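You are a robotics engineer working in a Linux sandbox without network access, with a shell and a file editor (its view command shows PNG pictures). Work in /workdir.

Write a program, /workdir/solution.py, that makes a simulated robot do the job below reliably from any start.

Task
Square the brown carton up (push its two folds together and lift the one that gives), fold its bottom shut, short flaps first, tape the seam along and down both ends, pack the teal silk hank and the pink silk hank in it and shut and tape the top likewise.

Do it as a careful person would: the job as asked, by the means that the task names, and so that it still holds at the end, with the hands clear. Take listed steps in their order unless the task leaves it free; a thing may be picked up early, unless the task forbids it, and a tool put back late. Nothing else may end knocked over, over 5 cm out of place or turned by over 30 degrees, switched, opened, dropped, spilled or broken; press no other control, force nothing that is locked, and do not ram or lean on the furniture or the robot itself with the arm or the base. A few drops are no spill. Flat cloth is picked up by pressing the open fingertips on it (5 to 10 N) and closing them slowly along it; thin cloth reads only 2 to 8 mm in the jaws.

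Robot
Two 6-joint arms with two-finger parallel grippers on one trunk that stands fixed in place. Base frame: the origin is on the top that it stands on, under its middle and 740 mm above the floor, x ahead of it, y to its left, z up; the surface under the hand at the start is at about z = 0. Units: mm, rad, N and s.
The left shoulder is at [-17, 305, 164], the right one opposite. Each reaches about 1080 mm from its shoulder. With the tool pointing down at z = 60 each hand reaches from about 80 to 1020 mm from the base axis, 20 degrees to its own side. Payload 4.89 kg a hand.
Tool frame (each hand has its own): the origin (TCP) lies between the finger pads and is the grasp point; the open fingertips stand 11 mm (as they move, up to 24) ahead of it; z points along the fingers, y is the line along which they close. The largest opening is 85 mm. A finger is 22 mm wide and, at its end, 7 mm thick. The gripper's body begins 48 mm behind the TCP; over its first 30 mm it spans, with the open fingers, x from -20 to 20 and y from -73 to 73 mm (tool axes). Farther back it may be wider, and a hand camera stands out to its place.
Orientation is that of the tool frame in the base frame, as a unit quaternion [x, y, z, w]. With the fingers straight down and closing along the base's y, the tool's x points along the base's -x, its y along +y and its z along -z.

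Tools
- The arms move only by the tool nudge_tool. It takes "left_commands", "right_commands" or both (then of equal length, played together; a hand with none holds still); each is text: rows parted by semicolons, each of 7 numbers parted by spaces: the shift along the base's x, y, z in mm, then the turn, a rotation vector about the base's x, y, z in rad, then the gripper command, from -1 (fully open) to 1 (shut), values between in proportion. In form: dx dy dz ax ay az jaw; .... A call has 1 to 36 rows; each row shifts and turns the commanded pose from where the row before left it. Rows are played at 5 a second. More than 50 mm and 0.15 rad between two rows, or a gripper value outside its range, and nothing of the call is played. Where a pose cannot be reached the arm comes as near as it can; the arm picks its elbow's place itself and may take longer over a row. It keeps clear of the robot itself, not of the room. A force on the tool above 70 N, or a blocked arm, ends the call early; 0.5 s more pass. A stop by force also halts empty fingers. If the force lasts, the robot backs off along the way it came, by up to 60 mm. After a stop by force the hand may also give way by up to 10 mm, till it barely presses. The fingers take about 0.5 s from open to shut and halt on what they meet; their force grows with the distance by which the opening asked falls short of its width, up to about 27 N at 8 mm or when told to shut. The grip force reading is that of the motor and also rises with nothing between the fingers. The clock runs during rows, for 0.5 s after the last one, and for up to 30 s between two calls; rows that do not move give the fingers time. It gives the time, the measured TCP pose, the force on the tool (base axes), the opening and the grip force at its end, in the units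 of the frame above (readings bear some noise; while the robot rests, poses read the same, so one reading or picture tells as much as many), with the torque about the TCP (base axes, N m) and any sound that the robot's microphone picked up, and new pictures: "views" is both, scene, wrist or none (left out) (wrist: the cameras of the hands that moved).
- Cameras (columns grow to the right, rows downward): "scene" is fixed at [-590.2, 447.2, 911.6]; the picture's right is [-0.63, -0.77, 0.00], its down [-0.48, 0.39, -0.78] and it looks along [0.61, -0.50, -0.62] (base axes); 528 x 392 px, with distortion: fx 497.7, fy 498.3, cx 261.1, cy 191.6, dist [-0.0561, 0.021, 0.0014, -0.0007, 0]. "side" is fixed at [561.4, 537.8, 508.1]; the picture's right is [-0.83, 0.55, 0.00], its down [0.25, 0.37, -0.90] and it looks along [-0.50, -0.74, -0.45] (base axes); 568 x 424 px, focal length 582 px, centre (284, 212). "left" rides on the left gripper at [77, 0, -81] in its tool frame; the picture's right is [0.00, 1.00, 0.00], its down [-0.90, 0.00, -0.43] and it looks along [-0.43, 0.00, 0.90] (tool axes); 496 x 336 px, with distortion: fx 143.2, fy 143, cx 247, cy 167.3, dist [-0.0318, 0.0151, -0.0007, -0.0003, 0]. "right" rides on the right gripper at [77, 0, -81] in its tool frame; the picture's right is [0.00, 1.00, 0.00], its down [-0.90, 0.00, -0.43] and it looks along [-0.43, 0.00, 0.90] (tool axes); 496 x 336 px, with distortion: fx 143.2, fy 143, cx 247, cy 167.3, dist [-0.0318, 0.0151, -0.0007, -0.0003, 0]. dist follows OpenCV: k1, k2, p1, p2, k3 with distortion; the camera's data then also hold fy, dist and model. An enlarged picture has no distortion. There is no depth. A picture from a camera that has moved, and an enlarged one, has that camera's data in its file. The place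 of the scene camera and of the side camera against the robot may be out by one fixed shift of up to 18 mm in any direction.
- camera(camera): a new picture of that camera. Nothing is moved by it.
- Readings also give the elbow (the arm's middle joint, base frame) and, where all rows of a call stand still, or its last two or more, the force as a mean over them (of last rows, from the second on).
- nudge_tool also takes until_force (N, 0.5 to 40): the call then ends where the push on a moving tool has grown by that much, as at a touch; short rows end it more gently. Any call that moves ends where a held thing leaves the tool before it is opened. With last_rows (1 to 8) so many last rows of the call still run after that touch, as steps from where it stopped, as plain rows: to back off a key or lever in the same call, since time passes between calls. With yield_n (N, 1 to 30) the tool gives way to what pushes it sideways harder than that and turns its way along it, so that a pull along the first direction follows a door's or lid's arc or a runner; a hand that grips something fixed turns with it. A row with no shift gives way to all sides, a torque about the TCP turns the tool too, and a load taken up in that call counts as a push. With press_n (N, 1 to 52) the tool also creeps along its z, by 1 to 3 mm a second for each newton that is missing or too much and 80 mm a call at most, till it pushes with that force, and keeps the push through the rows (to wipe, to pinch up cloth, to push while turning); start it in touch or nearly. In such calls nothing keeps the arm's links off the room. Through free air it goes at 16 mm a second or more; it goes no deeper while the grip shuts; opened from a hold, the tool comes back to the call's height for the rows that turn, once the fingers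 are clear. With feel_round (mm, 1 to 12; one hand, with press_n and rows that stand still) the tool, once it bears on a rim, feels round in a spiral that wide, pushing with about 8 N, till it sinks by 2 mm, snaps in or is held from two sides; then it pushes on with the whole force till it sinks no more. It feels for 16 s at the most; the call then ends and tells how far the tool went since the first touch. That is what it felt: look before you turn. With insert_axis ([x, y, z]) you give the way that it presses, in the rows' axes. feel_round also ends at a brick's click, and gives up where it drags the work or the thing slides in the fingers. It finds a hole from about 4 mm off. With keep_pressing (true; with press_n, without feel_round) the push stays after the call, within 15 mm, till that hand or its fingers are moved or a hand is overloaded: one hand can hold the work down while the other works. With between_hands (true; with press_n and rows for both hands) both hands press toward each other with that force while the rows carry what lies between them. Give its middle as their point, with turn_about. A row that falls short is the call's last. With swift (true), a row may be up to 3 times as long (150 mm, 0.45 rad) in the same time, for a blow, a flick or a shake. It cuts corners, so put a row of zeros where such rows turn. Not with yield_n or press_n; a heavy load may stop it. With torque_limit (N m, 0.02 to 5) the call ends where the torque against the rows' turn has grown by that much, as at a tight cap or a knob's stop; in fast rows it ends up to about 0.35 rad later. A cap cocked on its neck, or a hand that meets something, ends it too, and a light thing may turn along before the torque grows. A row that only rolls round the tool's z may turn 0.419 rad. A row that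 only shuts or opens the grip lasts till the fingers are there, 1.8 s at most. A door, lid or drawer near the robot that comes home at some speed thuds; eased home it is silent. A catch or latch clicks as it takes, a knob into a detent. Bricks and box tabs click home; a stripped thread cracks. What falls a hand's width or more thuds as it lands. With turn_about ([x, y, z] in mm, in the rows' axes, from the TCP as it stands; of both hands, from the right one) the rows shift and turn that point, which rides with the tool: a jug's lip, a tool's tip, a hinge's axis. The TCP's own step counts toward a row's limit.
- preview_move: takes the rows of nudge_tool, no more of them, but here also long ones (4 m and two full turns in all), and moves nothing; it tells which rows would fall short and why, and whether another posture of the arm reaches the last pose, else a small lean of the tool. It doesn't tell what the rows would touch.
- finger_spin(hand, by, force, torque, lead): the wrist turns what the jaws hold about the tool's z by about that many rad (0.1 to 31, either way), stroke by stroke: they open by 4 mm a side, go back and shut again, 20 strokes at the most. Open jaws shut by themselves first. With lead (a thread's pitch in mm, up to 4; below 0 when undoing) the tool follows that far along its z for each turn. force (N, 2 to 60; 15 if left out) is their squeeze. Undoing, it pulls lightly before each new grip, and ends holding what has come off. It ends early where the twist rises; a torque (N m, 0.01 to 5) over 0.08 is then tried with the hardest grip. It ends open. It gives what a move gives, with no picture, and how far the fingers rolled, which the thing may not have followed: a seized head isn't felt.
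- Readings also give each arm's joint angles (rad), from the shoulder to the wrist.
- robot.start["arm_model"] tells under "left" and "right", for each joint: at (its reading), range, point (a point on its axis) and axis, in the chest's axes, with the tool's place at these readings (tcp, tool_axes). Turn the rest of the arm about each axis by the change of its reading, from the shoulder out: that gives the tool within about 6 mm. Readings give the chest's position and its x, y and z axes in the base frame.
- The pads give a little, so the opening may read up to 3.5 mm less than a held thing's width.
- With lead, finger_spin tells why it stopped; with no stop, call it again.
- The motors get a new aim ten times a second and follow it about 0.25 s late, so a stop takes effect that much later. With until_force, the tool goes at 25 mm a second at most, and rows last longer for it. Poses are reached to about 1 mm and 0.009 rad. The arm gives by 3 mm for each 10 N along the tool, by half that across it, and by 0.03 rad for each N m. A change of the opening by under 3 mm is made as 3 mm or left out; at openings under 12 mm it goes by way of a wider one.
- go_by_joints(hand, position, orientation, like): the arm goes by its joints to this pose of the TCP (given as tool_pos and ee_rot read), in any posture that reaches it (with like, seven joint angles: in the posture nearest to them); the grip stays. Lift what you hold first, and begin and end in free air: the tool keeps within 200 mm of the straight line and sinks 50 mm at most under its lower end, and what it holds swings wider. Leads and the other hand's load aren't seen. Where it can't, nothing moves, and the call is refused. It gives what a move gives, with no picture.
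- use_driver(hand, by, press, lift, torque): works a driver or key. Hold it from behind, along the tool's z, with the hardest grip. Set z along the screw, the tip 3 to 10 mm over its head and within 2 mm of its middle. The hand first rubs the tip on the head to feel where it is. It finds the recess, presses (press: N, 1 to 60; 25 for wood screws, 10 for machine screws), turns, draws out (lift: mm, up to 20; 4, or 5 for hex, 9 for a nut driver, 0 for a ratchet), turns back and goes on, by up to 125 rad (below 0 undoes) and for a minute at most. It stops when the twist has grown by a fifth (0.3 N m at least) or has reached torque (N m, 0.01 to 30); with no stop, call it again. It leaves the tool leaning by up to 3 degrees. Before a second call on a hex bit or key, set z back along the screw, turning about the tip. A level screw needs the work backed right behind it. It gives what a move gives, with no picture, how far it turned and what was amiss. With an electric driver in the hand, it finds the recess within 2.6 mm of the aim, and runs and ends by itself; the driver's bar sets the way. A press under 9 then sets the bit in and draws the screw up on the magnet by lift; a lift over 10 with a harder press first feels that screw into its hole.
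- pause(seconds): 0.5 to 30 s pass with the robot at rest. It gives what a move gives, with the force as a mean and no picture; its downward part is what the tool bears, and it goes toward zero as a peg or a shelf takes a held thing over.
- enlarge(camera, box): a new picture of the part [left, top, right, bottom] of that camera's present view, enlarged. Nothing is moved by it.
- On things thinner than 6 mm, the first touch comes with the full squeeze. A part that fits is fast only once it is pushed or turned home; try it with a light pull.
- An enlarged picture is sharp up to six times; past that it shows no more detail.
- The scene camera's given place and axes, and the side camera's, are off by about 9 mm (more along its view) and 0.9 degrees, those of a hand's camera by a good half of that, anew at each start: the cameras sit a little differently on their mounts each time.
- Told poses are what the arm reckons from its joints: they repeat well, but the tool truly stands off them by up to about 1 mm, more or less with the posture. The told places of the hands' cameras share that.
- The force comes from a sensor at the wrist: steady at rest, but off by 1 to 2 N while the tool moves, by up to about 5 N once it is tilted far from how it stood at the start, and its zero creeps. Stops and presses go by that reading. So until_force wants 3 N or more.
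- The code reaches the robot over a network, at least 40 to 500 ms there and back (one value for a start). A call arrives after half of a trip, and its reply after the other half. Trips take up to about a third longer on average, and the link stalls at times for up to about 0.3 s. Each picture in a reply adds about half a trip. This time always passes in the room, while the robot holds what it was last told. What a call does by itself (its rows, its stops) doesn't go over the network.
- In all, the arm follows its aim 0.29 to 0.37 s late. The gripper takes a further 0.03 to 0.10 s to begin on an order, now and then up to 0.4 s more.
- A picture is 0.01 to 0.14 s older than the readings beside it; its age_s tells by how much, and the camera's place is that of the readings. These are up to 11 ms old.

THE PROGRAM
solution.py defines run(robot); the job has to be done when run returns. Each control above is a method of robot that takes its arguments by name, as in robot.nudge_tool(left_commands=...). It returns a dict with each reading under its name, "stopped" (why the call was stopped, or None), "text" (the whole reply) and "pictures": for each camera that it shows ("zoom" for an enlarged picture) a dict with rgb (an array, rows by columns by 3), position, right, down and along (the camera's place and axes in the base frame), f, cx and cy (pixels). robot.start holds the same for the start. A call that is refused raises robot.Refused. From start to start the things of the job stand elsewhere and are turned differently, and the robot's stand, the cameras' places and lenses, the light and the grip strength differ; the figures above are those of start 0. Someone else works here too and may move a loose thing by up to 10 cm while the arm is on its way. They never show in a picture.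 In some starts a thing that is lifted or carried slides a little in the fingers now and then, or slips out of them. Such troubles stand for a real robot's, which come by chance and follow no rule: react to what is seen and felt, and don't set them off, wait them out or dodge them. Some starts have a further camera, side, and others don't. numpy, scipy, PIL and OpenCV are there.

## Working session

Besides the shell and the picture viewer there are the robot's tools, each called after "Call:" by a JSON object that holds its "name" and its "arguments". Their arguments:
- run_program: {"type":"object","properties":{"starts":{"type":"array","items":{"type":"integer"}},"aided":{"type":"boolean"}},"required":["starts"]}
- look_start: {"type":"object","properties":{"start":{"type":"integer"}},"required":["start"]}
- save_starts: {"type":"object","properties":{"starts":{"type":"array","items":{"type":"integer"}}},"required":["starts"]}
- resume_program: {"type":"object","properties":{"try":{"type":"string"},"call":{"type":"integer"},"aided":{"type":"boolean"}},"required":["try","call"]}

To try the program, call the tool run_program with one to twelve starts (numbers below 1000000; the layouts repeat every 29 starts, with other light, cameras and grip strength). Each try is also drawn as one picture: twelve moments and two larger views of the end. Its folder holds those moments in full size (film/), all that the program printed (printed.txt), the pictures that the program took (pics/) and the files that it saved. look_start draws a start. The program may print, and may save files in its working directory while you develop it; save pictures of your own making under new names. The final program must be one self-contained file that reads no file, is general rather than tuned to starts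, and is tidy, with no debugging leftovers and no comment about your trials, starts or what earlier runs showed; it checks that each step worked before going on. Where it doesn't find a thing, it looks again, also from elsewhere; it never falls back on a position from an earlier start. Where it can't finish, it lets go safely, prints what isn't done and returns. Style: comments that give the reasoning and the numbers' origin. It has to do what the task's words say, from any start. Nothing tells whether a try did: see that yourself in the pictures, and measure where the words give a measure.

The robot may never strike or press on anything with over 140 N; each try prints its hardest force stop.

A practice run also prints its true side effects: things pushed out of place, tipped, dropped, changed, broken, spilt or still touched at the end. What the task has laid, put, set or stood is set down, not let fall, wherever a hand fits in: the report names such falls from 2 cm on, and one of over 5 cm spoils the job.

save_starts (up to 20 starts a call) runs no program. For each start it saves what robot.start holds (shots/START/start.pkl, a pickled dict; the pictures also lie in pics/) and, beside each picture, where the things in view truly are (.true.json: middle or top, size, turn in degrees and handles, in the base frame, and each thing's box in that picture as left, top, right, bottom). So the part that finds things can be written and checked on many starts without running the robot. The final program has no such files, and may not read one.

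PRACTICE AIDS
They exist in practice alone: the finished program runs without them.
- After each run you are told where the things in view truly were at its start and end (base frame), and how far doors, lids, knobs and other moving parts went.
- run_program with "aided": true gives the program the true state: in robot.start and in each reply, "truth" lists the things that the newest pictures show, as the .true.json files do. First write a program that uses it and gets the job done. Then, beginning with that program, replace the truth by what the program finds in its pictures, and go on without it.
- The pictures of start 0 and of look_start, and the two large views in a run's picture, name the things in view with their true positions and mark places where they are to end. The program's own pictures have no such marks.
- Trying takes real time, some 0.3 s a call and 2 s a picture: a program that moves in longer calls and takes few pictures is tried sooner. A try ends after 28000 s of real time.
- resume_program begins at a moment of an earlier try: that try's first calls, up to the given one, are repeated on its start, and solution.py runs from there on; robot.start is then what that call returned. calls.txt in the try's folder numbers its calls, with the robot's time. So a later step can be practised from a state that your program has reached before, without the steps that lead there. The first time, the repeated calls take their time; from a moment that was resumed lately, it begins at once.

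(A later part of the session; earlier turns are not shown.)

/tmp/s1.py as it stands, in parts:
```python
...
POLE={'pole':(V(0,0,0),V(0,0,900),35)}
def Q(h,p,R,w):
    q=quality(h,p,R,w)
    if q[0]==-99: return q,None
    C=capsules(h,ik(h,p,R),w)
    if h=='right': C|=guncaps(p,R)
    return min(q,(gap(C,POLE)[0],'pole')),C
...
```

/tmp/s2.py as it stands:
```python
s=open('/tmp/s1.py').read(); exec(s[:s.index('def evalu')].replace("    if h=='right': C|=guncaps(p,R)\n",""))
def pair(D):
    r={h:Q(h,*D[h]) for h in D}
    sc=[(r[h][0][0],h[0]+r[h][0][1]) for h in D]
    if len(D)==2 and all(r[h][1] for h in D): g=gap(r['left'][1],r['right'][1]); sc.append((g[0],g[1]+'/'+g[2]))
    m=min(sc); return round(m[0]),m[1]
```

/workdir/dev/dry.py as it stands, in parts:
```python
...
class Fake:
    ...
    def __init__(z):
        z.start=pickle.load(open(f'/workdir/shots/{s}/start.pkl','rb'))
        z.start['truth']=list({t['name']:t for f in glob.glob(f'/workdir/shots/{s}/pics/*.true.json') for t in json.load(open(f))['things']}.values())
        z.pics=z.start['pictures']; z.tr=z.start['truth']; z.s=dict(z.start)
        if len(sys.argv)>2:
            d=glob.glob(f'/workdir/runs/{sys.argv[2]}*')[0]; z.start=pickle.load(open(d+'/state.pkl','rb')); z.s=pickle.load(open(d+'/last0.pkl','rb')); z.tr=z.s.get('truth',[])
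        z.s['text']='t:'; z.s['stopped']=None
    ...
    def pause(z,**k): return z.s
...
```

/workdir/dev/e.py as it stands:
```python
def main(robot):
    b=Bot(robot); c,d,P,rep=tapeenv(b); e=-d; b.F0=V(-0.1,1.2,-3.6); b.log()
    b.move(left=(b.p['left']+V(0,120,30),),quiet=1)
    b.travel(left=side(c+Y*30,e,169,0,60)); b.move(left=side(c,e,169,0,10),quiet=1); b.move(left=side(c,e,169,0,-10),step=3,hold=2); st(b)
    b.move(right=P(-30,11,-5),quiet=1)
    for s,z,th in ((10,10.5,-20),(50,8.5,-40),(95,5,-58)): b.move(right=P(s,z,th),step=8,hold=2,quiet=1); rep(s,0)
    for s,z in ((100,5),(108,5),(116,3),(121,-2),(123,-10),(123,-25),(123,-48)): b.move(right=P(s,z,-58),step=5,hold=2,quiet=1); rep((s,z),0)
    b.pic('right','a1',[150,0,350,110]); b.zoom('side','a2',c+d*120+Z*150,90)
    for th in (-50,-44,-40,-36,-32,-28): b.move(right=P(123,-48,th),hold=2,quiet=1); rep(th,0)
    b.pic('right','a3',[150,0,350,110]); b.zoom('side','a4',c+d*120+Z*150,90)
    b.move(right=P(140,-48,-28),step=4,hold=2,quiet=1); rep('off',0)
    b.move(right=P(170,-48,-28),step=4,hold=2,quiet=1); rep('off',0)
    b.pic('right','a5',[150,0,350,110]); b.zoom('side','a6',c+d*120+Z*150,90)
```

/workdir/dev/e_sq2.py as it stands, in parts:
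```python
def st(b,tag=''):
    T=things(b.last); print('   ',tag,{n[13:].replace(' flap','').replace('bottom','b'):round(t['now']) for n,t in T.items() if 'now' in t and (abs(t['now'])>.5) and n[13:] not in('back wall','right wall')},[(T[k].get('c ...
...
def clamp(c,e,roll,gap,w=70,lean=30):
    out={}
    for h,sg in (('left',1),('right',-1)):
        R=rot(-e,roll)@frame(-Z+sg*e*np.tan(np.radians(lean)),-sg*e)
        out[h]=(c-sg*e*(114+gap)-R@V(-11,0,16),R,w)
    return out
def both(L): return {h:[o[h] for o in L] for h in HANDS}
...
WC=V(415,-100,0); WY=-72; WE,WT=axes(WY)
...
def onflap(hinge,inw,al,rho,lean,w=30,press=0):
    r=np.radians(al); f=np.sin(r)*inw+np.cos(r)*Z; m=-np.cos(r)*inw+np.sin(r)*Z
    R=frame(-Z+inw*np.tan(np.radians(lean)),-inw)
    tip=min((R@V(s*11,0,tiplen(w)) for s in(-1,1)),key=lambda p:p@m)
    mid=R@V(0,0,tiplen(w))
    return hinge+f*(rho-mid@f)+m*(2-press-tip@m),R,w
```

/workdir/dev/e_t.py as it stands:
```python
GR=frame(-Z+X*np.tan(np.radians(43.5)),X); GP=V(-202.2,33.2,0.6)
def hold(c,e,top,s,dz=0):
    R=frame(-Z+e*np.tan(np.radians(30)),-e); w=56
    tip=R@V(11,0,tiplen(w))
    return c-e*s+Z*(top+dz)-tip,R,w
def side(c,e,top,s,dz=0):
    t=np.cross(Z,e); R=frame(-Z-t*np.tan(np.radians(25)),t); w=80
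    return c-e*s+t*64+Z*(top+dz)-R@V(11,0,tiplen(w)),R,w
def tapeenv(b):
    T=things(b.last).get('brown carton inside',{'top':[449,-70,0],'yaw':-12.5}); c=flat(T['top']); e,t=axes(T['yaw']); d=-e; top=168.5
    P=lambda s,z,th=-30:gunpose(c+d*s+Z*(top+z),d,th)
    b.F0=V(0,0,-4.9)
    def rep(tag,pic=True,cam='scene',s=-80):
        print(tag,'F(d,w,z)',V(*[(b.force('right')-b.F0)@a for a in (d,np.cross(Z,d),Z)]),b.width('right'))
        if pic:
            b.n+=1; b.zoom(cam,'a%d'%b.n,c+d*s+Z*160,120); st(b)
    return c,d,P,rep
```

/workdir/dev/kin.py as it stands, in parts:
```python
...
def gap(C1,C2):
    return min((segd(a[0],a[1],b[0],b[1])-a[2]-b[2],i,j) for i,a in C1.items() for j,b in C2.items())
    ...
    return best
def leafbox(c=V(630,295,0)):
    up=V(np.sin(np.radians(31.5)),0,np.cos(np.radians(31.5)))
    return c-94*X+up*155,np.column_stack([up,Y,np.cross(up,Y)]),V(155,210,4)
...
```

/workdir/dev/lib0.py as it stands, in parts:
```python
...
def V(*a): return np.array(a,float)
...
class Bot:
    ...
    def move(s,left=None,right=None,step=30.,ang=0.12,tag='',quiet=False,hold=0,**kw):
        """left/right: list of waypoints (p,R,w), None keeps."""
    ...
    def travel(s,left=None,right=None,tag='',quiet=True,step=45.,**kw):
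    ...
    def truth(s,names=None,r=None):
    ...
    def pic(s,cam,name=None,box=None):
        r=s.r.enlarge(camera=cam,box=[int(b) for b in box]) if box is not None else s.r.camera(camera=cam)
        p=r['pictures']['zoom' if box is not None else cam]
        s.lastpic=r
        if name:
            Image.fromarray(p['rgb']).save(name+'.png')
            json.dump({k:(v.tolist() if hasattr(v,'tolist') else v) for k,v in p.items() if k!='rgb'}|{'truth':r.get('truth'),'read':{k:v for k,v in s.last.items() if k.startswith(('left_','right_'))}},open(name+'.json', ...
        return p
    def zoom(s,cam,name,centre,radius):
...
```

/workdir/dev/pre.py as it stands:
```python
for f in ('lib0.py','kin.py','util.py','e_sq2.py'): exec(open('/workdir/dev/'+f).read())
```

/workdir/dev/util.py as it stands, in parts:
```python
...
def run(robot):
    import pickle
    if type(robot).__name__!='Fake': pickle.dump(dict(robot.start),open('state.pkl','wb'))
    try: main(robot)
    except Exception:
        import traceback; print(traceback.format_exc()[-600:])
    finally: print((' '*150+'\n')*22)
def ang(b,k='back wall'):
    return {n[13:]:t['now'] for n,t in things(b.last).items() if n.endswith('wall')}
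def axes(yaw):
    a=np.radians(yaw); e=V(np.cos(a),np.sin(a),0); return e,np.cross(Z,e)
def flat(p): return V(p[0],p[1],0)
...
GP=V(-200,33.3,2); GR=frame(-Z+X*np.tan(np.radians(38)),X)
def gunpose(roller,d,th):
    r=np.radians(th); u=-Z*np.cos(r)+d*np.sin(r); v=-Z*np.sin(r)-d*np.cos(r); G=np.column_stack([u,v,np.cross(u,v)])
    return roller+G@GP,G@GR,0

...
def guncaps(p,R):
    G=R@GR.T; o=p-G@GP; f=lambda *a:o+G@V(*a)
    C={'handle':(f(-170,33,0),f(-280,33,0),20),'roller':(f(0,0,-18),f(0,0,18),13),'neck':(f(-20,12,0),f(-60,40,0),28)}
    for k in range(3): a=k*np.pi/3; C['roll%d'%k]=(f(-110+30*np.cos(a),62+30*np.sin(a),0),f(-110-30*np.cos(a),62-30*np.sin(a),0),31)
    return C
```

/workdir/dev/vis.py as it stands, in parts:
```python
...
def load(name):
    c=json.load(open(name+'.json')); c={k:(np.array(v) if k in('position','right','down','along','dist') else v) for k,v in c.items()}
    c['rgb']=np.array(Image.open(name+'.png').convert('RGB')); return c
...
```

```bash
cd /workdir/dev; ./show 2
```

```text
runs/042_start8
[292.3]  | l [429.2 -65.4 250.3] e[0. 0. 0.] a0.0 F[ 1.1  0.7 -1.1] w56.0 | r [493.8 -80.1 385.9] e[0. 0. 0.] a0.0 F[ 0.3  1.1 -3.1] w22.1
[301.7]  | l [461.1 -12.7 183.7] e[ 0.5 -0.9  6.1] a0.1 F[-1.5  2.3 15.4] w81.9
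     {'back b': 90, 'left b': 90, 'right b': 90, 'front b': 90, 'left wall': 90, 'front top': 2} [([432.0, -145.0, 122.0], -12.0, 90), ([448.0, -71.0, 161.0], -12.0, None)]
    >> ['heard: rip, rip']
10 F(d,w,z) [-1.3 -0.6  5.9] 22.1
    >> ['heard: rip, rip']
50 F(d,w,z) [-1.   0.1  4.1] 22.1
    >> ['heard: rip, rip']
95 F(d,w,z) [-1.5 -0.2  4.7] 22.1
    >> ['heard: rip']
(100, 5) F(d,w,z) [-1.4 -0.2  5. ] 22.1
(108, 5) F(d,w,z) [-1.7 -1.3  5.4] 22.1
(116, 3) F(d,w,z) [ 0.8 -0.5  7.8] 22.1
(121, -2) F(d,w,z) [ 4.6 -0.4  9.3] 22.1
(123, -10) F(d,w,z) [10.5 -1.1 17.8] 22.4
(123, -25) F(d,w,z) [17.  -1.3 22.5] 25.0
(123, -48) F(d,w,z) [15.2 -2.  17.9] 32.3
-50 F(d,w,z) [15.4 -1.2 17.8] 33.9
-44 F(d,w,z) [14.2 -0.6 18.8] 34.6
-40 F(d,w,z) [ 0.  -0.2 -1.3] 22.1
-36 F(d,w,z) [ 0.3 -0.3 -1.1] 22.1
-32 F(d,w,z) [-0.2 -0.1 -1.3] 22.1
-28 F(d,w,z) [ 0.   0.  -0.9] 22.1
off F(d,w,z) [-0.5 -0.  -1. ] 22.1
    >> ['heard: snap']
off F(d,w,z) [-0.5 -0.2 -1. ] 22.1
162 339.9 s enlarge
05:12:39
```

View /tmp/m.png

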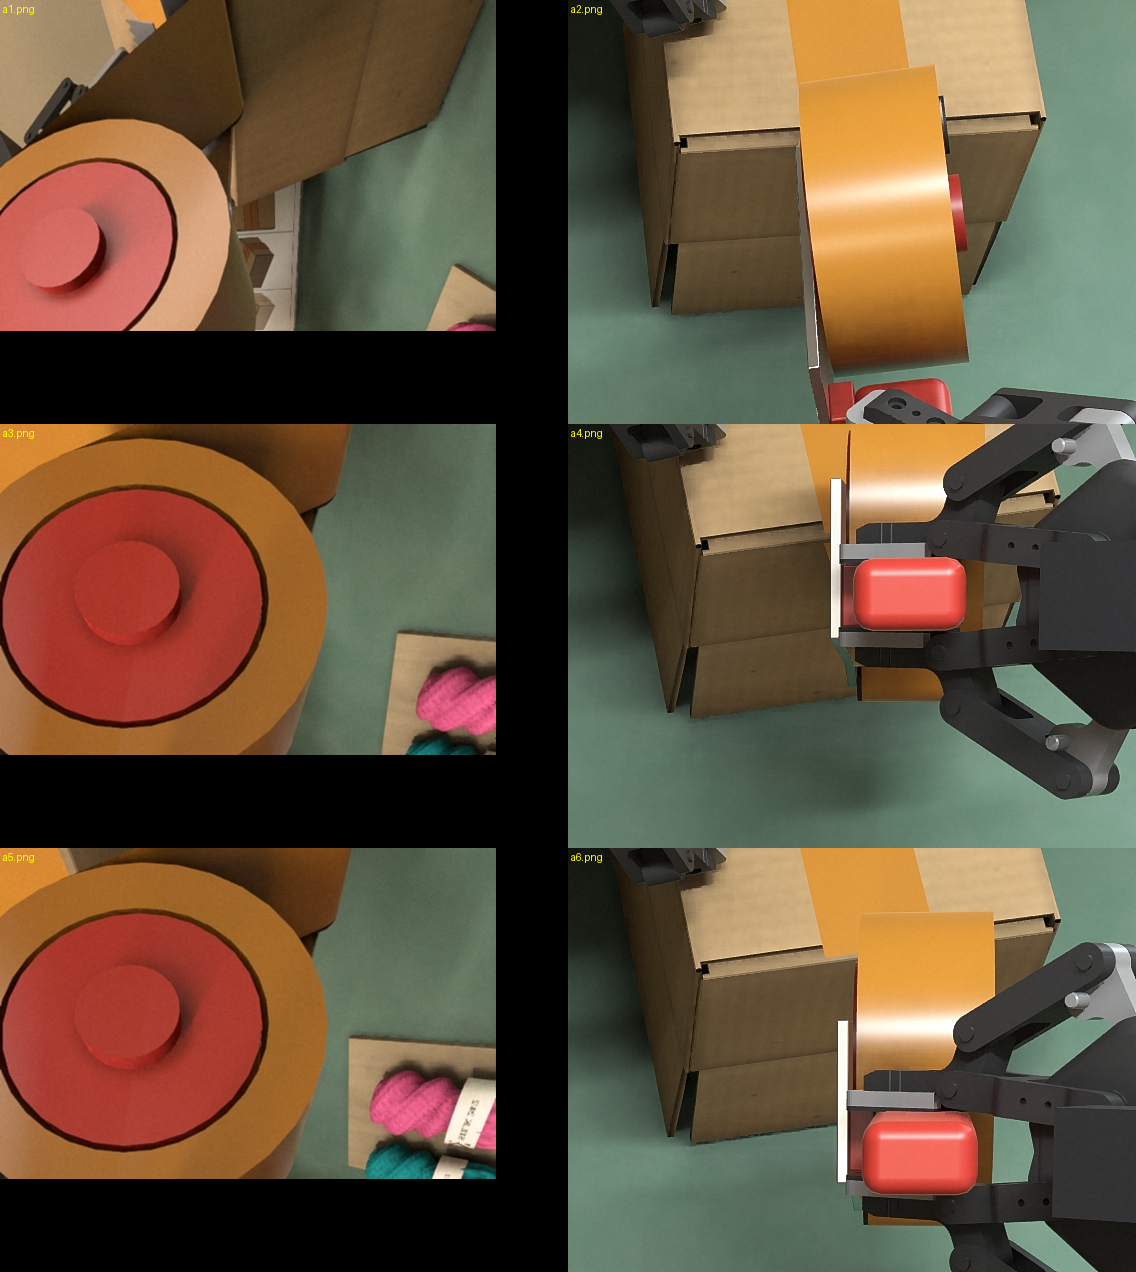

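```bash
cd /workdir/dev; python3 - <<'E'
s=open('e.py').read()
s=s[:s.index("    for s,z in ((100")]
s+="""    for s,z in ((110,5),(120,5),(133,2),(133,-15),(128,-15),(125,-15),(123,-15),(123,-30),(123,-48)): b.move(right=P(s,z,-58),step=5,hold=2,quiet=1); rep((s,z),0)
    b.pic('right','a1',[180,0,380,110]); b.zoom('side','a2',c+d*120+Z*130,90)
    for th in (-50,-44,-40,-36,-32): b.move(right=P(124,-48,th),hold=2,quiet=1); rep(th,0)
    b.pic('right','a3',[180,0,380,110]); b.zoom('side','a4',c+d*120+Z*130,90)
    for s in (130,140,155,170,190,210): b.move(right=P(s,-48,-32),step=4,hold=2,quiet=1); rep(('off',s),0)
    b.move(right=(b.p['right']+V(0,-100,80),),hold=2,quiet=1); st(b)
    b.pic('right','a5'); b.zoom('side','a6',c+d*120+Z*130,90)
"""
open('e.py','w').write(s)
E
./mk lib0.py kin.py util.py e_sq2.py e_t.py e.py; ./dr 8 042
```

```text
dry done
```

Call:
{"name": "resume_program", "arguments": {"try": "038_start8", "call": 132, "aided": true}}

```text
start 8: the program ran to its end; ended at 350 s after 36 calls; force stops 0; side effects: post carton back bottom is still touched; post gun is still touched; picture: runs/043_start8/film.png
truly, at the start (base frame, mm): teal silk hank middle [187.0, 208.0, 27.0], turned 5.0 degrees; brown carton inside top [168.0, -72.0, 79.0], turned -95.0 degrees; pink silk hank middle [195.0, 123.0, 27.0], turned 5.0 degrees; carton leaflet middle [504.0, -201.0, 133.0], turned -94.0 degrees; blue towel middle [290.0, 366.0, 26.0], its own corners [[234.0, 280.0, 9.0], [267.0, 335.0, 1.0], [325.0, 450.0, 1.0], [230.0, 330.0, 14.0]], 16% lying open; brown carton left top flap middle [290.0, -47.0, 8.0], turned to 0.0 degrees (shut 90.0, open 0.0); brown carton front top flap middle [291.0, -82.0, 2.0], turned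 to 0.0 degrees (shut 90.0, open 0.0); brown carton back top flap middle [278.0, -232.0, 11.0], turned to 0.0 degrees (shut 90.0, open 0.0)
truly, at the end (base frame, mm): brown carton middle [433.0, -145.0, 122.0], turned -12.0 degrees; teal silk hank middle [187.0, 208.0, 27.0], turned 5.0 degrees; brown carton inside top [450.0, -70.0, 161.0], turned -12.0 degrees; pink silk hank middle [195.0, 123.0, 27.0], turned 5.0 degrees; brown carton back bottom flap middle [458.0, -33.0, 167.0], turned to 90.2 degrees (shut 90.0, open 0.0); brown carton back wall middle [466.0, 5.0, 121.0], turned to 90.1 degrees (shut 90.0, open 0.0); red tape gun middle [212.0, -122.0, 347.0], turned -12.0 degrees; brown carton left bottom flap middle [378.0, -55.0, 163.0], turned to 89.9 degrees (shut 90.0, open 0.0); brown carton right bottom flap middle [522.0, -86.0, 163.0], turned to 89.9 degrees (shut 90.0, open 0.0); brown carton front bottom flap middle [441.0, -108.0, 167.0], turned to 90.2 degrees (shut 90.0, open 0.0); brown carton left wall middle [340.0, -46.0, 121.0], turned to 89.9 degrees (shut 90.0, open 0.0); brown carton right wall middle [559.0, -94.0, 121.0], turned to 89.9 degrees (shut 90.0, open 0.0); brown carton back top flap middle [466.0, 4.0, 38.0], turned to 0.8 degrees (shut 90.0, open 0.0); brown carton left top flap middle [340.0, -46.0, 42.0], turned to 0.0 degrees (shut 90.0, open 0.0); brown carton right top flap middle [559.0, -94.0, 42.0], turned to 0.0 degrees (shut 90.0, open 0.0); brown carton front top flap middle [434.0, -145.0, 38.0], turned to 1.0 degrees (shut 90.0, open 0.0)
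truly, parts that move: brown carton left top flap turns from 90 (shut) to 0 (open) degrees: 0 at the start, 0 to 0 on the way, 0 at the end; brown carton front top flap turns from 90 (shut) to 0 (open) degrees: 0 at the start, 0 to 1.5 on the way, 1 at the end; brown carton back top flap turns from 90 (shut) to 0 (open) degrees: 0 at the start, 0 to 0.8 on the way, 0.8 at the end; brown carton back bottom flap turns from 90 (shut) to 0 (open) degrees: 90.3 at the start, 90.2 to 90.3 on the way, 90.2 at the end; brown carton front bottom flap turns from 90 (shut) to 0 (open) degrees: 90.3 at the start, 90.2 to 90.3 on the way, 90.2 at the end; brown carton left bottom flap turns from 90 (shut) to 0 (open) degrees: 90 at the start, 89.9 to 90 on the way, 89.9 at the end; brown carton right bottom flap turns from 90 (shut) to 0 (open) degrees: 90 at the start, 89.9 to 90 on the way, 89.9 at the end; brown carton back wall turns from 90 (shut) to 0 (open) degrees: 90.1 at the start, 90.1 to 90.1 on the way, 90.1 at the end
```

```bash
cd /workdir/dev; ./show 2
```

```text
runs/043_start8
[292.3]  | l [429.2 -65.4 250.3] e[0. 0. 0.] a0.0 F[ 1.1  0.7 -1.1] w56.0 | r [493.8 -80.1 385.9] e[0. 0. 0.] a0.0 F[ 0.3  1.1 -3.1] w22.1
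[301.1]  | l [461.1 -12.9 183.3] e[ 0.5 -1.1  5.7] a0.1 F[-2.4  2.3 15.5] w82.9
     {'back b': 90, 'left b': 90, 'right b': 90, 'front b': 90, 'left wall': 90, 'front top': 1} [([432.0, -145.0, 122.0], -12.0, 90), ([448.0, -70.0, 161.0], -12.0, None)]
    >> ['heard: rip, rip']
10 F(d,w,z) [-0.6 -0.2  6.2] 22.1
    >> ['heard: rip, rip']
50 F(d,w,z) [-1.2  0.2  4.1] 22.1
    >> ['heard: rip, rip']
95 F(d,w,z) [-1.4  0.1  5.1] 22.1
    >> ['heard: rip']
(110, 5) F(d,w,z) [-1.6 -0.1  5.1] 22.1
(120, 5) F(d,w,z) [-0.5 -0.5  0.3] 22.1
(133, 2) F(d,w,z) [-1.2 -0.5 -1.4] 22.1
(133, -15) F(d,w,z) [-0.4 -0.1 -0.9] 22.1
(128, -15) F(d,w,z) [-0.5 -0.2 -1.6] 22.1
    >> ['heard: rip']
(125, -15) F(d,w,z) [ 2.9 -0.6 -0.7] 22.1
(123, -15) F(d,w,z) [ 4.9 -0.8  0. ] 22.1
    >> ['heard: rip']
(123, -30) F(d,w,z) [ 3.6 -0.3  0.3] 22.1
    >> ['heard: rip']
(123, -48) F(d,w,z) [ 3.4 -0.3  0. ] 22.1
-50 F(d,w,z) [ 1.6 -0.2 -2.1] 22.1
-44 F(d,w,z) [ 2.5 -0.1 -0.7] 22.1
    >> ['heard: snap']
-40 F(d,w,z) [ 2.1 -0.5 -2. ] 22.1
-36 F(d,w,z) [ 4.1 -0.2 -0.8] 22.1
-32 F(d,w,z) [ 4.8 -0.8 -0.7] 22.1
('off', 130) F(d,w,z) [ 0.2 -0.1 -0.9] 22.1
('off', 140) F(d,w,z) [-0.6 -0.1 -1.1] 22.1
('off', 155) F(d,w,z) [-0.4 -0.3 -1.1] 22.1
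('off', 170) F(d,w,z) [-0.9 -0.1 -1.1] 22.1
('off', 190) F(d,w,z) [-0.6 -0.2 -1. ] 22.1
('off', 210) F(d,w,z) [-0.7 -0.2 -0.9] 22.1
     {'back b': 90, 'left b': 90, 'right b': 90, 'front b': 90, 'left wall': 90, 'back top': 1, 'front top': 1} [([433.0, -145.0, 121.0], -12.0, 90), ([450.0, -70.0, 161.0], -12.0, None)]
168 349.4 s enlarge
05:15:25
```

View /tmp/m.png

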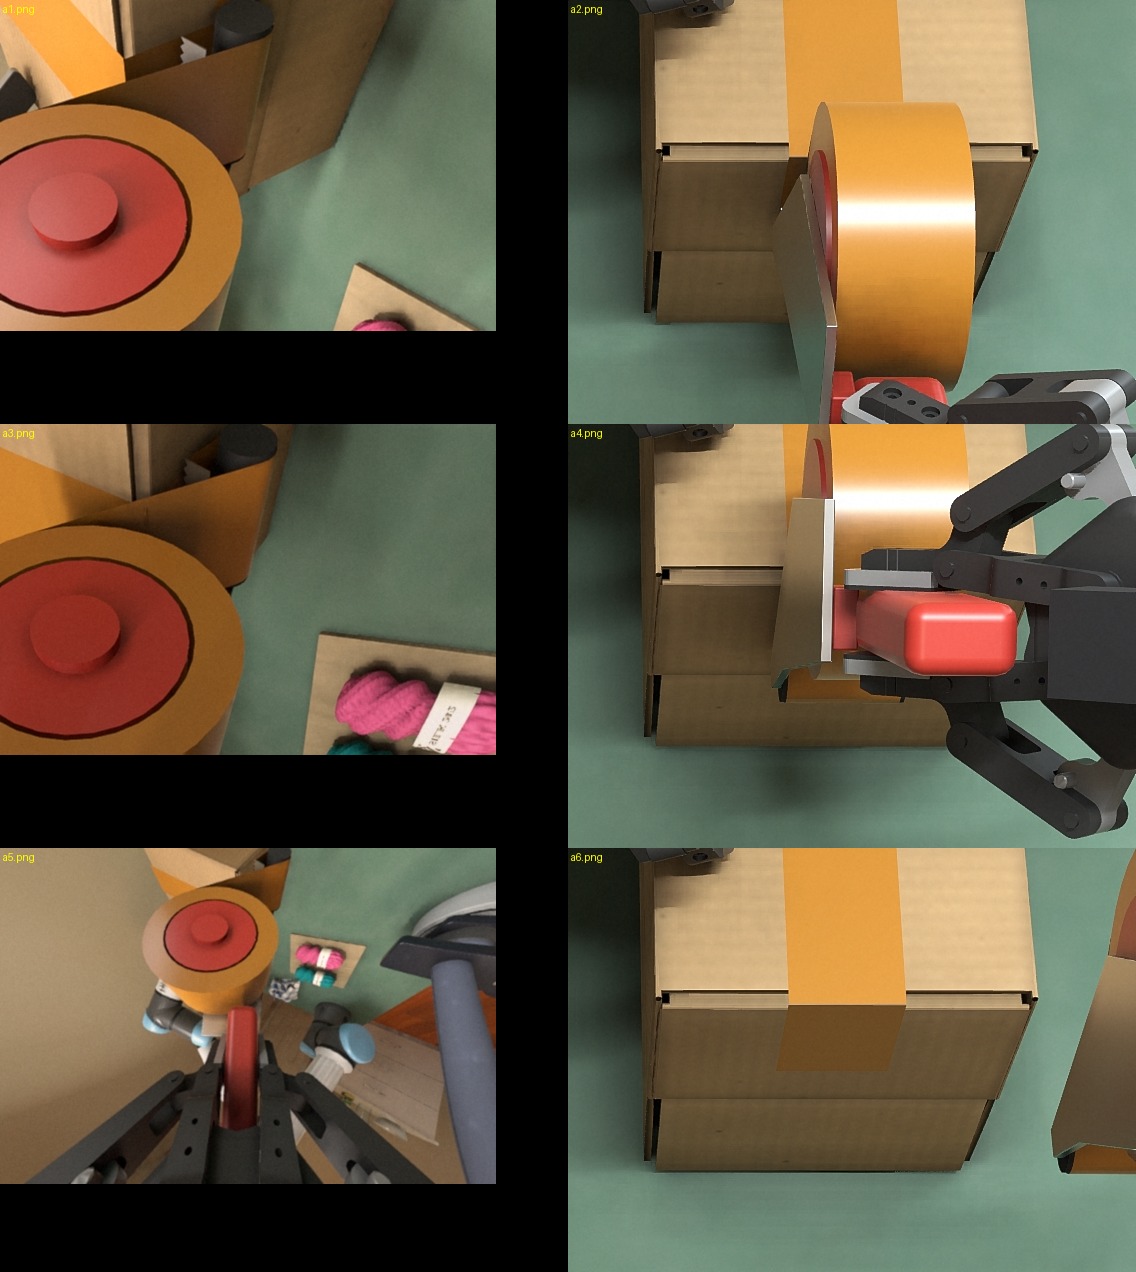

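```bash
cd /workdir/dev; cat >> e_t.py <<'E'
def cl2(c,a,roll,gap): return clamp(c,a,roll,gap-35)
def quarter2(b,c,a,z0,z1,c1,lo,hi):
    """lo: depth below centre at start, hi: extent ahead"""
    b.travel(**cl2(c+Z*(z0+20),a,-45,40))
    b.move(**cl2(c+Z*z0,a,-45,12),quiet=1)
    b.move(**cl2(c+Z*z0,a,-45,-4),step=4,hold=2); st(b,'clamped')
    L=[cl2(c+Z*(z0+8),a,-45,-4)]
    for r in range(5,91,5):
        k=r/90; L.append(cl2(c+(c1-c)*k+Z*(8+z0*np.cos(np.radians(r))+z1*np.sin(np.radians(r))),a,r-45,-4))
    b.move(**both(L),step=20); st(b,'turned')
    b.move(**cl2(c1+Z*z1,a,45,-4),step=3,hold=1,quiet=1)
    b.move(**cl2(c1+Z*z1,a,45,6),step=3,quiet=1); b.move(**cl2(c1+Z*(z1+20),a,45,40),quiet=1); st(b,'free')
E
cat > e.py <<'E'
def main(robot):
    b=Bot(robot); c,d,P,rep=tapeenv(b); e=-d; t=np.cross(Z,e)
    b.move(left=(b.p['left']+V(0,20,60),),quiet=1)
    u,v=axes(5); G=np.column_stack([u,v,Z]); p=V(490,-615,29)+G@(GP+V(141,-50,0)); R=G@GR
    b.move(right=(b.p['right']+V(200,-100,60),),quiet=1)
    b.travel(right=(p+Z*250,R,0)); b.move(right=(p+Z*12,),hold=2)
    b.move(right=(p-Z*5,),step=2,until_force=3); b.move(right=(None,None,45),hold=2); b.move(right=(p+Z*150,),quiet=1); b.truth(['gun'])
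    b.travel(right=cl2(c+Z*200,-t,-45,60)['right'])
    c1=V(400,-70,0)
    quarter2(b,c,-t,122,114,c1,0,0)
    b.move(**both([cl2(c1+Z*134,-t,r,40) for r in (30,15,0,-15,-30)]),quiet=1)
    quarter2(b,c1,-t,114,47.5,V(420,-70,0),0,0)
    b.pic('scene','a1');b.pic('side','a2')
E
./mk lib0.py kin.py util.py e_sq2.py e_t.py e.py; cat > /tmp/nop.py <<'E'
E
python3 - <<'E'
import pickle,numpy as np,os
exec(open('/workdir/dev/pre.py').read()); exec(open('/workdir/dev/e_t.py').read())
s=pickle.load(open('/workdir/runs/043_start8/last0.pkl','rb'))
c=V(449,-70,0); e,t=axes(-12); p,R,_=gunpose(c-e*210+Z*120,-e,-32); p=p+V(0,-100,80)
s['right_tool_pos']=p; s['right_ee_rot']=Rot.from_matrix(R).as_quat()
p,R,_=side(c,e,169,0,-5); s['left_tool_pos']=p; s['left_ee_rot']=Rot.from_matrix(R).as_quat()
os.makedirs('/workdir/runs/000x',exist_ok=True)
for f in('state','last0'): pickle.dump(s,open(f'/workdir/runs/000x/{f}.pkl','wb'))
E
./dr 8 000x; rm -r ../runs/000x
```

```text
    if margin(q)<0.02: raise RuntimeError(f'unreachable {h} {p} {q if q is None else np.degrees(q)}')
RuntimeError: unreachable right [ 241.2 -148.   411.6] None
dry done
```

```bash
cd /workdir/dev; sed -i "s/b.move(right=(b.p\['right'\]+V(200,-100,60),),quiet=1)/b.move(right=[P(140,50,-32),P(0,60,-32)],quiet=1)/" e.py; ./mk lib0.py kin.py util.py e_sq2.py e_t.py e.py
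python3 - <<'E'
import pickle,numpy as np,os
exec(open('/workdir/dev/pre.py').read()); exec(open('/workdir/dev/e_t.py').read())
s=pickle.load(open('/workdir/runs/043_start8/last0.pkl','rb'))
c=V(449,-70,0); e,t=axes(-12); p,R,_=gunpose(c-e*140+Z*120,-e,-32)
s['right_tool_pos']=p; s['right_ee_rot']=Rot.from_matrix(R).as_quat()
p,R,_=side(c,e,169,0,-5); s['left_tool_pos']=p; s['left_ee_rot']=Rot.from_matrix(R).as_quat()
os.makedirs('/workdir/runs/000x',exist_ok=True)
for f in('state','last0'): pickle.dump(s,open(f'/workdir/runs/000x/{f}.pkl','wb'))
E
./dr 8 000x
```

```text
    !! {'rightself': (5, 'sh', 'w1')}
    !! {'rightself': (6, 'base', 'w0')}
    if margin(q)<0.02: raise RuntimeError(f'unreachable {h} {p} {q if q is None else np.degrees(q)}')
RuntimeError: unreachable right [ 372.2 -202.8  135.8] [ -3.  -17.4 165.5 189.1  65.8 -82.4]
dry done
```

```bash
cd /workdir/dev; python3 - <<'E'
exec(open('/tmp/s2.py').read()); exec(open('e_t.py').read())
for yaw in (-12,0,10):
  for c in [V(x,y,0) for x in (400,430,460,490) for y in (-70,-20)]:
    e,t=axes(yaw)
    print(yaw,c[:2],[pair(cl2(c+Z*z,-t,r,g)) for z,r,g in ((122,-45,0),(130,-45,30),(114,45,0),(134,45,30),(48,45,0),(68,45,30))])
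E
```

```text
-12 [400. -70.] [(0, 'rself'), (-32, 'rself'), (39, 'lleaf'), (45, 'lleaf'), (5, 'lleaf'), (10, 'lleaf')]
-12 [400. -20.] [(29, 'rlim2'), (11, 'rlim2'), (39, 'lleaf'), (45, 'lleaf'), (5, 'lleaf'), (10, 'lleaf')]
-12 [430. -70.] [(15, 'rlim2'), (-5, 'rself'), (14, 'lleaf'), (19, 'lleaf'), (-21, 'lleaf'), (-16, 'lleaf')]
-12 [430. -20.] [(40, 'rlim2'), (24, 'rlim2'), (14, 'lleaf'), (19, 'lleaf'), (-21, 'lleaf'), (-16, 'lleaf')]
-12 [460. -70.] [(30, 'rlim2'), (15, 'rlim2'), (-12, 'lleaf'), (-3, 'lleaf'), (-43, 'lleaf'), (-41, 'lleaf')]
-12 [460. -20.] [(53, 'rlim2'), (37, 'rlim2'), (-12, 'lleaf'), (-3, 'lleaf'), (-43, 'lleaf'), (-41, 'lleaf')]
-12 [490. -70.] [(45, 'rlim2'), (31, 'rlim2'), (-34, 'lleaf'), (-22, 'lleaf'), (-44, 'lleaf'), (-45, 'lleaf')]
-12 [490. -20.] [(61, 'rself'), (52, 'rlim2'), (-34, 'lleaf'), (-22, 'lleaf'), (-44, 'lleaf'), (-45, 'lleaf')]
0 [400. -70.] [(-1, 'rself'), (-20, 'rself'), (71, 'lself'), (71, 'lself'), (21, 'rtable'), (41, 'rtable')]
0 [400. -20.] [(26, 'rlim2'), (12, 'rlim2'), (71, 'lself'), (72, 'lself'), (21, 'ltable'), (41, 'ltable')]
0 [430. -70.] [(18, 'rlim2'), (9, 'rlim2'), (51, 'lleaf'), (61, 'lleaf'), (17, 'lleaf'), (27, 'lleaf')]
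0 [430. -20.] [(40, 'rlim2'), (28, 'rlim2'), (51, 'lleaf'), (61, 'lleaf'), (17, 'lleaf'), (27, 'lleaf')]
0 [460. -70.] [(36, 'rlim2'), (27, 'rlim2'), (25, 'lleaf'), (36, 'lleaf'), (-9, 'lleaf'), (1, 'lleaf')]
0 [460. -20.] [(55, 'rlim2'), (44, 'rlim2'), (25, 'lleaf'), (36, 'lleaf'), (-9, 'lleaf'), (1, 'lleaf')]
0 [490. -70.] [(53, 'rlim2'), (45, 'rlim2'), (0, 'lleaf'), (11, 'lleaf'), (-35, 'lleaf'), (-24, 'lleaf')]
0 [490. -20.] [(60, 'rself'), (60, 'rlim2'), (0, 'lleaf'), (11, 'lleaf'), (-35, 'lleaf'), (-24, 'lleaf')]
10 [400. -70.] [(14, 'rlim2'), (11, 'rlim2'), (69, 'lself'), (70, 'lself'), (21, 'rtable'), (41, 'rtable')]
10 [400. -20.] [(33, 'rlim2'), (25, 'rlim2'), (70, 'lself'), (71, 'lself'), (21, 'rtable'), (41, 'ltable')]
10 [430. -70.] [(31, 'rlim2'), (28, 'rlim2'), (69, 'rwall'), (63, 'rwall'), (21, 'ltable'), (41, 'ltable')]
10 [430. -20.] [(49, 'rlim2'), (42, 'rlim2'), (69, 'rwall'), (63, 'rwall'), (21, 'rtable'), (41, 'ltable')]
10 [460. -70.] [(49, 'rlim2'), (46, 'rlim2'), (39, 'rwall'), (33, 'rwall'), (21, 'rtable'), (33, 'rwall')]
10 [460. -20.] [(62, 'rself'), (56, 'llim2'), (39, 'rwall'), (33, 'rwall'), (21, 'ltable'), (33, 'rwall')]
10 [490. -70.] [(65, 'rself'), (65, 'rlim2'), (9, 'rwall'), (3, 'rwall'), (1, 'lleaf'), (3, 'rwall')]
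10 [490. -20.] [(63, 'rself'), (62, 'lself'), (9, 'rwall'), (3, 'rwall'), (1, 'lleaf'), (3, 'rwall')]
```

```bash
cd /workdir/dev; cat > /tmp/s3.py <<'E'
exec(open('/tmp/s2.py').read()); exec(open('e_t.py').read())
def gq(p,R,w):
    q,C=Q('right',p,R,w)
    if C is None: return q
    return min(q,(gap(guncaps(p,R),POLE)[0],'gpole'),(742-max(max(c[0][0],c[1][0])+c[2] for c in guncaps(p,R).values()),'gwall'))
def allq(c,yaw):
    e,t=axes(yaw); d=-e
    fl=min(pair(cl2(c+Z*z,-t,r,g)) for z,r,g in ((130,-45,20),(114,45,20),(48,45,0)))
    tp=min(gq(*gunpose(c+d*s+Z*(top+z),d,th)) for top in (95,169) for s,z,th in ((-138,-57,-5),(-138,30,-5),(133,0,-52),(123,-57,-52),(135,-57,-38),(135,20,-38)))
    sh=min(pair({'left':onflap(c-112*e+89*Z,e,a,55,25),'right':onflap(c+112*e+89*Z,-e,a,55,25)}) for a in (-15,150))
    return fl,(round(tp[0]),tp[1]),sh
E
python3 - <<'E'
exec(open('/tmp/s3.py').read())
res=[]
for yaw in (-9,-6,-3,0,3,6):
  for c in [V(x,y,0) for x in (400,415,430,445) for y in (-60,-40,-20,0,20)]:
    r=allq(c,yaw); res.append((min(r)[0],yaw,tuple(c[:2].tolist()),r))
for r in sorted(res,reverse=True)[:14]: print(r)
E
```

```text
(21, 3, (415.0, 20.0), ((21, 'rtable'), (27, 'gpole'), (29, 'rwall')))
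(21, 0, (415.0, 20.0), ((21, 'rtable'), (28, 'pole'), (28, 'rwall')))
(21, 0, (415.0, 0.0), ((21, 'ltable'), (27, 'gpole'), (28, 'rwall')))
(19, -3, (415.0, 0.0), ((19, 'lleaf'), (27, 'pole'), (29, 'rwall')))
(19, -3, (415.0, -20.0), ((19, 'lleaf'), (27, 'gpole'), (29, 'rwall')))
(16, 0, (415.0, -20.0), ((21, 'ltable'), (16, 'lim2'), (28, 'rwall')))
(15, 6, (400.0, 20.0), ((15, 'llim2'), (15, 'gpole'), (15, 'rleaf')))
(15, 3, (415.0, 0.0), ((21, 'rtable'), (15, 'lim2'), (29, 'rwall')))
(15, 0, (400.0, 20.0), ((17, 'llim2'), (15, 'gpole'), (43, 'rleaf')))
(15, 0, (400.0, -20.0), ((17, 'rlim2'), (15, 'gpole'), (43, 'rwall')))
(15, -6, (400.0, -20.0), ((15, 'rlim2'), (15, 'pole'), (45, 'rwall')))
(14, 6, (430.0, 20.0), ((21, 'rtable'), (14, 'lim2'), (15, 'rwall')))
(14, 6, (415.0, 20.0), ((21, 'ltable'), (14, 'lim2'), (16, 'rleaf')))
(14, 3, (430.0, 20.0), ((21, 'rtable'), (28, 'lim2'), (14, 'rwall')))
```

```bash
cd /workdir/dev; cat > lay.py <<'E'
import glob,json
def layout(s): return {t['name']:t for f in glob.glob(f'/workdir/shots/{s}/pics/*.true.json') for t in json.load(open(f))['things']}
E
python3 - <<'E'
exec(open('pre.py').read()); exec(open('lay.py').read())
im=np.full((1000,900,3),255,np.uint8)
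px=lambda p:(int(450-p[1]*.55-100),int(520-p[0]*.55))
def rect(c,yaw,a,b,col):
    e,t=axes(yaw); c=flat(c); cv2.polylines(im,[np.array([px(c+i*a*e+j*b*t) for i,j in((1,1),(1,-1),(-1,-1),(-1,1))])],True,col)
for s in range(29):
    T=layout(s); B=T.get('order board'); H=[T.get(n+' silk hank') for n in('teal','pink')]
    print(s,B and (B['centre'],B['yaw'],B.get('size')),[h and (h['centre'][:2],h['yaw']) for h in H])
    if B: rect(B['centre'],B['yaw'],B['size'][0]/2,B['size'][1]/2,(150,100,0))
    for h in H:
        if h: rect(h['centre'],h['yaw'],65,24,(255,0,255))
    C=T.get('brown carton inside')
    if C: e,t=axes(C['yaw']); rect(flat(C['top'])+39.5*t+75*e,C['yaw'],185,121,(0,150,0))
rect(V(418,0,0),0,114,79,(255,0,0)); rect(WC+75*WE,WY,185,121,(0,0,255))
Image.fromarray(im[100:650,100:700]).save('/tmp/m.png')
E
```

```text
0 ([224.0, 134.0, 3.0], 137.0, [170.0, 200.0, 6.0]) [([256.0, 104.0], -133.0), ([193.0, 163.0], -133.0)]
1 ([214.0, 108.0, 3.0], 110.0, [170.0, 200.0, 6.0]) [([229.0, 68.0], -160.0), ([200.0, 149.0], -160.0)]
2 None [([243.0, 109.0], -79.0), ([159.0, 92.0], -79.0)]
3 None [([112.0, 214.0], 3.0), ([117.0, 128.0], 3.0)]
4 None [([232.0, 165.0], -63.0), ([156.0, 126.0], -63.0)]
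5 None [([240.0, 187.0], -15.0), ([218.0, 104.0], -15.0)]
6 None [([250.0, 120.0], -85.0), ([165.0, 112.0], -85.0)]
7 None [([204.0, 212.0], -11.0), ([188.0, 128.0], -11.0)]
8 None [([187.0, 208.0], 5.0), ([195.0, 123.0], 5.0)]
9 ([161.0, 51.0, 3.0], -2.0, [170.0, 200.0, 6.0]) [([118.0, 52.0], 88.0), ([204.0, 50.0], 88.0)]
10 None [([200.0, 147.0], -96.0), ([115.0, 156.0], -96.0)]
11 ([209.0, 151.0, 3.0], 62.0, [170.0, 200.0, 6.0]) [([189.0, 113.0], 152.0), ([228.0, 190.0], 152.0)]
12 ([224.0, 132.0, 3.0], 2.0, [170.0, 200.0, 6.0]) [([181.0, 130.0], 92.0), ([267.0, 133.0], 92.0)]
13 ([193.0, 76.0, 3.0], 92.0, [170.0, 200.0, 6.0]) [([195.0, 33.0], -178.0), ([192.0, 119.0], -178.0)]
14 ([167.0, 80.0, 3.0], 4.0, [170.0, 200.0, 6.0]) [([124.0, 77.0], 94.0), ([210.0, 83.0], 94.0)]
15 ([230.0, 138.0, 3.0], -133.0, [170.0, 200.0, 6.0]) [([259.0, 170.0], -43.0), ([200.0, 107.0], -43.0)]
16 ([206.0, 118.0, 3.0], -165.0, [170.0, 200.0, 6.0]) [([248.0, 129.0], -75.0), ([165.0, 106.0], -75.0)]
17 None [([244.0, 153.0], -73.0), ([162.0, 128.0], -73.0)]
18 None [([228.0, 84.0], 3.0), ([232.0, -2.0], 3.0)]
19 ([214.0, 102.0, 3.0], -151.0, [170.0, 200.0, 6.0]) [([252.0, 123.0], -61.0), ([176.0, 82.0], -61.0)]
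20 ([196.0, 119.0, 3.0], 145.0, [170.0, 200.0, 6.0]) [([231.0, 94.0], -125.0), ([160.0, 144.0], -125.0)]
21 None [([179.0, 101.0], 107.0), ([262.0, 126.0], 107.0)]
22 None [([165.0, 100.0], 119.0), ([240.0, 141.0], 119.0)]
23 None [([192.0, 159.0], 33.0), ([238.0, 86.0], 33.0)]
24 ([228.0, 76.0, 3.0], 97.0, [170.0, 200.0, 6.0]) [([233.0, 33.0], -173.0), ([223.0, 119.0], -173.0)]
25 None [([233.0, 85.0], -91.0), ([147.0, 87.0], -91.0)]
26 ([186.0, 119.0, 3.0], -4.0, [170.0, 200.0, 6.0]) [([143.0, 122.0], 86.0), ([229.0, 116.0], 86.0)]
27 ([188.0, 58.0, 3.0], -91.0, [170.0, 200.0, 6.0]) [([189.0, 101.0], -1.0), ([188.0, 15.0], -1.0)]
28 None [([78.0, 205.0], 2.0), ([81.0, 119.0], 2.0)]
```

View /tmp/m.png

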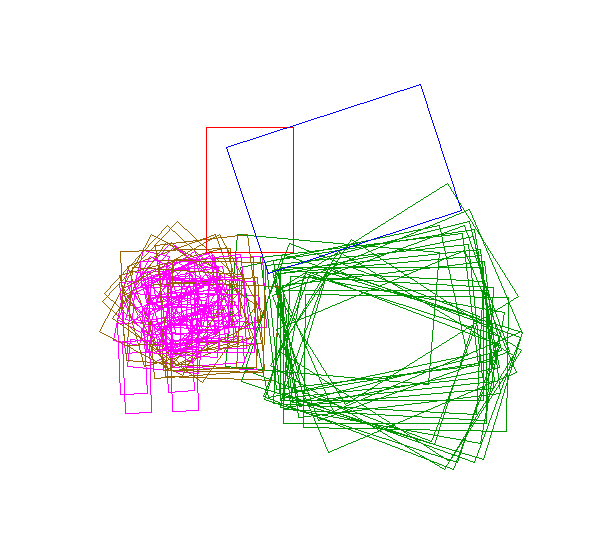

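```bash
cd /workdir/dev; sed -i 's/c=V(630,295,0)/c=V(630,325,0)/' kin.py; python3 - <<'E'
s=open('/tmp/s3.py').read().replace("((130,-45,20),(114,45,20),(48,45,0))","((114,45,20),(114,-45,20),(60,-45,20))").replace("a,55,25","a,55,8 if a<0 else 20")
exec(s)
res=[]
for yaw in (-9,-6,-3,0,3):
  for c in [V(x,y,0) for x in (450,460,470) for y in (-60,-40,-20,0,20)]:
    r=allq(c,yaw); res.append((min(r)[0],yaw,tuple(c[:2].tolist()),r))
for r in sorted(res,reverse=True)[:18]: print(r)
E
```

```text
(31, 0, (450.0, 20.0), ((33, 'rtable'), (41, 'lim2'), (31, 'rwall')))
(28, 0, (450.0, 0.0), ((33, 'ltable'), (28, 'lim2'), (31, 'rwall')))
(27, 3, (450.0, 20.0), ((33, 'rtable'), (27, 'lim2'), (31, 'rwall')))
(23, -3, (450.0, 20.0), ((23, 'lleaf'), (41, 'pole'), (31, 'rwall')))
(23, -3, (450.0, 0.0), ((23, 'lleaf'), (41, 'lim2'), (31, 'rwall')))
(23, -3, (450.0, -20.0), ((23, 'lleaf'), (28, 'lim2'), (31, 'rwall')))
(21, 3, (460.0, 20.0), ((33, 'rtable'), (28, 'lim2'), (21, 'rwall')))
(21, 0, (460.0, 20.0), ((25, 'lleaf'), (34, 'gwall'), (21, 'rwall')))
(21, 0, (460.0, 0.0), ((25, 'lleaf'), (28, 'lim2'), (21, 'rwall')))
(15, -3, (460.0, 20.0), ((15, 'lleaf'), (34, 'gwall'), (21, 'rwall')))
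(15, -3, (460.0, 0.0), ((15, 'lleaf'), (34, 'gwall'), (21, 'rwall')))
(15, -3, (460.0, -20.0), ((15, 'lleaf'), (28, 'lim2'), (21, 'rwall')))
(14, 3, (460.0, 0.0), ((33, 'ltable'), (14, 'lim2'), (21, 'rwall')))
(14, 0, (460.0, -20.0), ((25, 'lleaf'), (14, 'lim2'), (21, 'rwall')))
(14, 0, (450.0, -20.0), ((33, 'ltable'), (14, 'lim2'), (31, 'rwall')))
(14, -3, (460.0, -40.0), ((15, 'lleaf'), (14, 'lim2'), (21, 'rwall')))
(14, -3, (450.0, -40.0), ((23, 'lleaf'), (14, 'lim2'), (31, 'rwall')))
(13, 3, (450.0, 0.0), ((33, 'rtable'), (13, 'lim2'), (31, 'rwall')))
```

```bash
cd /workdir/dev; python3 - <<'E'
s=open('e_t.py').read()
i=s.index('def quarter2'); a,q=s[:i],s[i:]
q=q.replace("r-45","XX").replace(",-45,",",YY,").replace(",45,",",-45,").replace("YY","45").replace("XX","45-r")
open('e_t.py','w').write(a+q)
s=open('e.py').read()
s=s[:s.index("    b.travel(right=cl2")]
s+='''    b.travel(**cl2(c+Z*200,-t,0,40)); b.move(**cl2(c+Z*122,-t,0,15),quiet=1); b.move(**cl2(c+Z*122,-t,0,-4),step=4,hold=2)
    c=V(440,0,0); t=Y; e=X
    b.move(**both([cl2(c+Z*126,-t,0,-4),cl2(c+Z*122,-t,0,-4)]),step=15,hold=1); b.move(**cl2(c+Z*122,-t,0,20),step=4); st(b)
    b.move(**both([cl2(c+Z*134,-t,r,30) for r in (0,15,30)]),quiet=1)
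    quarter2(b,c,-t,122,114,c,0,0)
    b.move(**both([cl2(c+Z*134,-t,-r,40) for r in (30,15,0,-15,-30)]),quiet=1)
    quarter2(b,c,-t,114,47.5,V(460,0,0),0,0)
    b.move(**cl2(V(460,0,250),-t,-20,40),quiet=1)
    b.pic('scene','a1');b.pic('side','a2')
'''
open('e.py','w').write(s.replace("[P(140,50,-32),P(0,60,-32)]","[P(134,-48,-32),P(134,30,-20),P(0,60,-20)]"))
s=open('util.py').read()
s=s.replace("    finally: print","    finally:\n        if type(robot).__name__!='Fake': pickle.dump(dict(robot.pause(seconds=0.5)),open('last1.pkl','wb'))\n        print")
open('util.py','w').write(s)
s=open('dry.py').read()
s=s.replace("d+'/last0.pkl'","d+('/last1.pkl' if len(sys.argv)>3 else '/last0.pkl')").replace("z.tr=z.s.get('truth',[])","z.tr=z.s.get('truth',[]); z.start=z.s if len(sys.argv)>3 else z.start")
open('dry.py','w').write(s)
E
./mk lib0.py kin.py util.py e_sq2.py e_t.py e.py
python3 - <<'E'
import pickle,numpy as np,os
exec(open('/workdir/dev/pre.py').read()); exec(open('/workdir/dev/e_t.py').read())
s=pickle.load(open('/workdir/runs/043_start8/last0.pkl','rb'))
c=V(449,-70,0); e,t=axes(-12); p,R,_=gunpose(c-e*140+Z*120,-e,-32)
s['right_tool_pos']=p; s['right_ee_rot']=Rot.from_matrix(R).as_quat()
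p,R,_=side(c,e,169,0,-5); s['left_tool_pos']=p; s['left_ee_rot']=Rot.from_matrix(R).as_quat()
os.makedirs('/workdir/runs/000x',exist_ok=True)
for f in('state','last0'): pickle.dump(s,open(f'/workdir/runs/000x/{f}.pkl','wb'))
E
./dr 8 000x; rm -r ../runs/000x
```

```text
dry done
```

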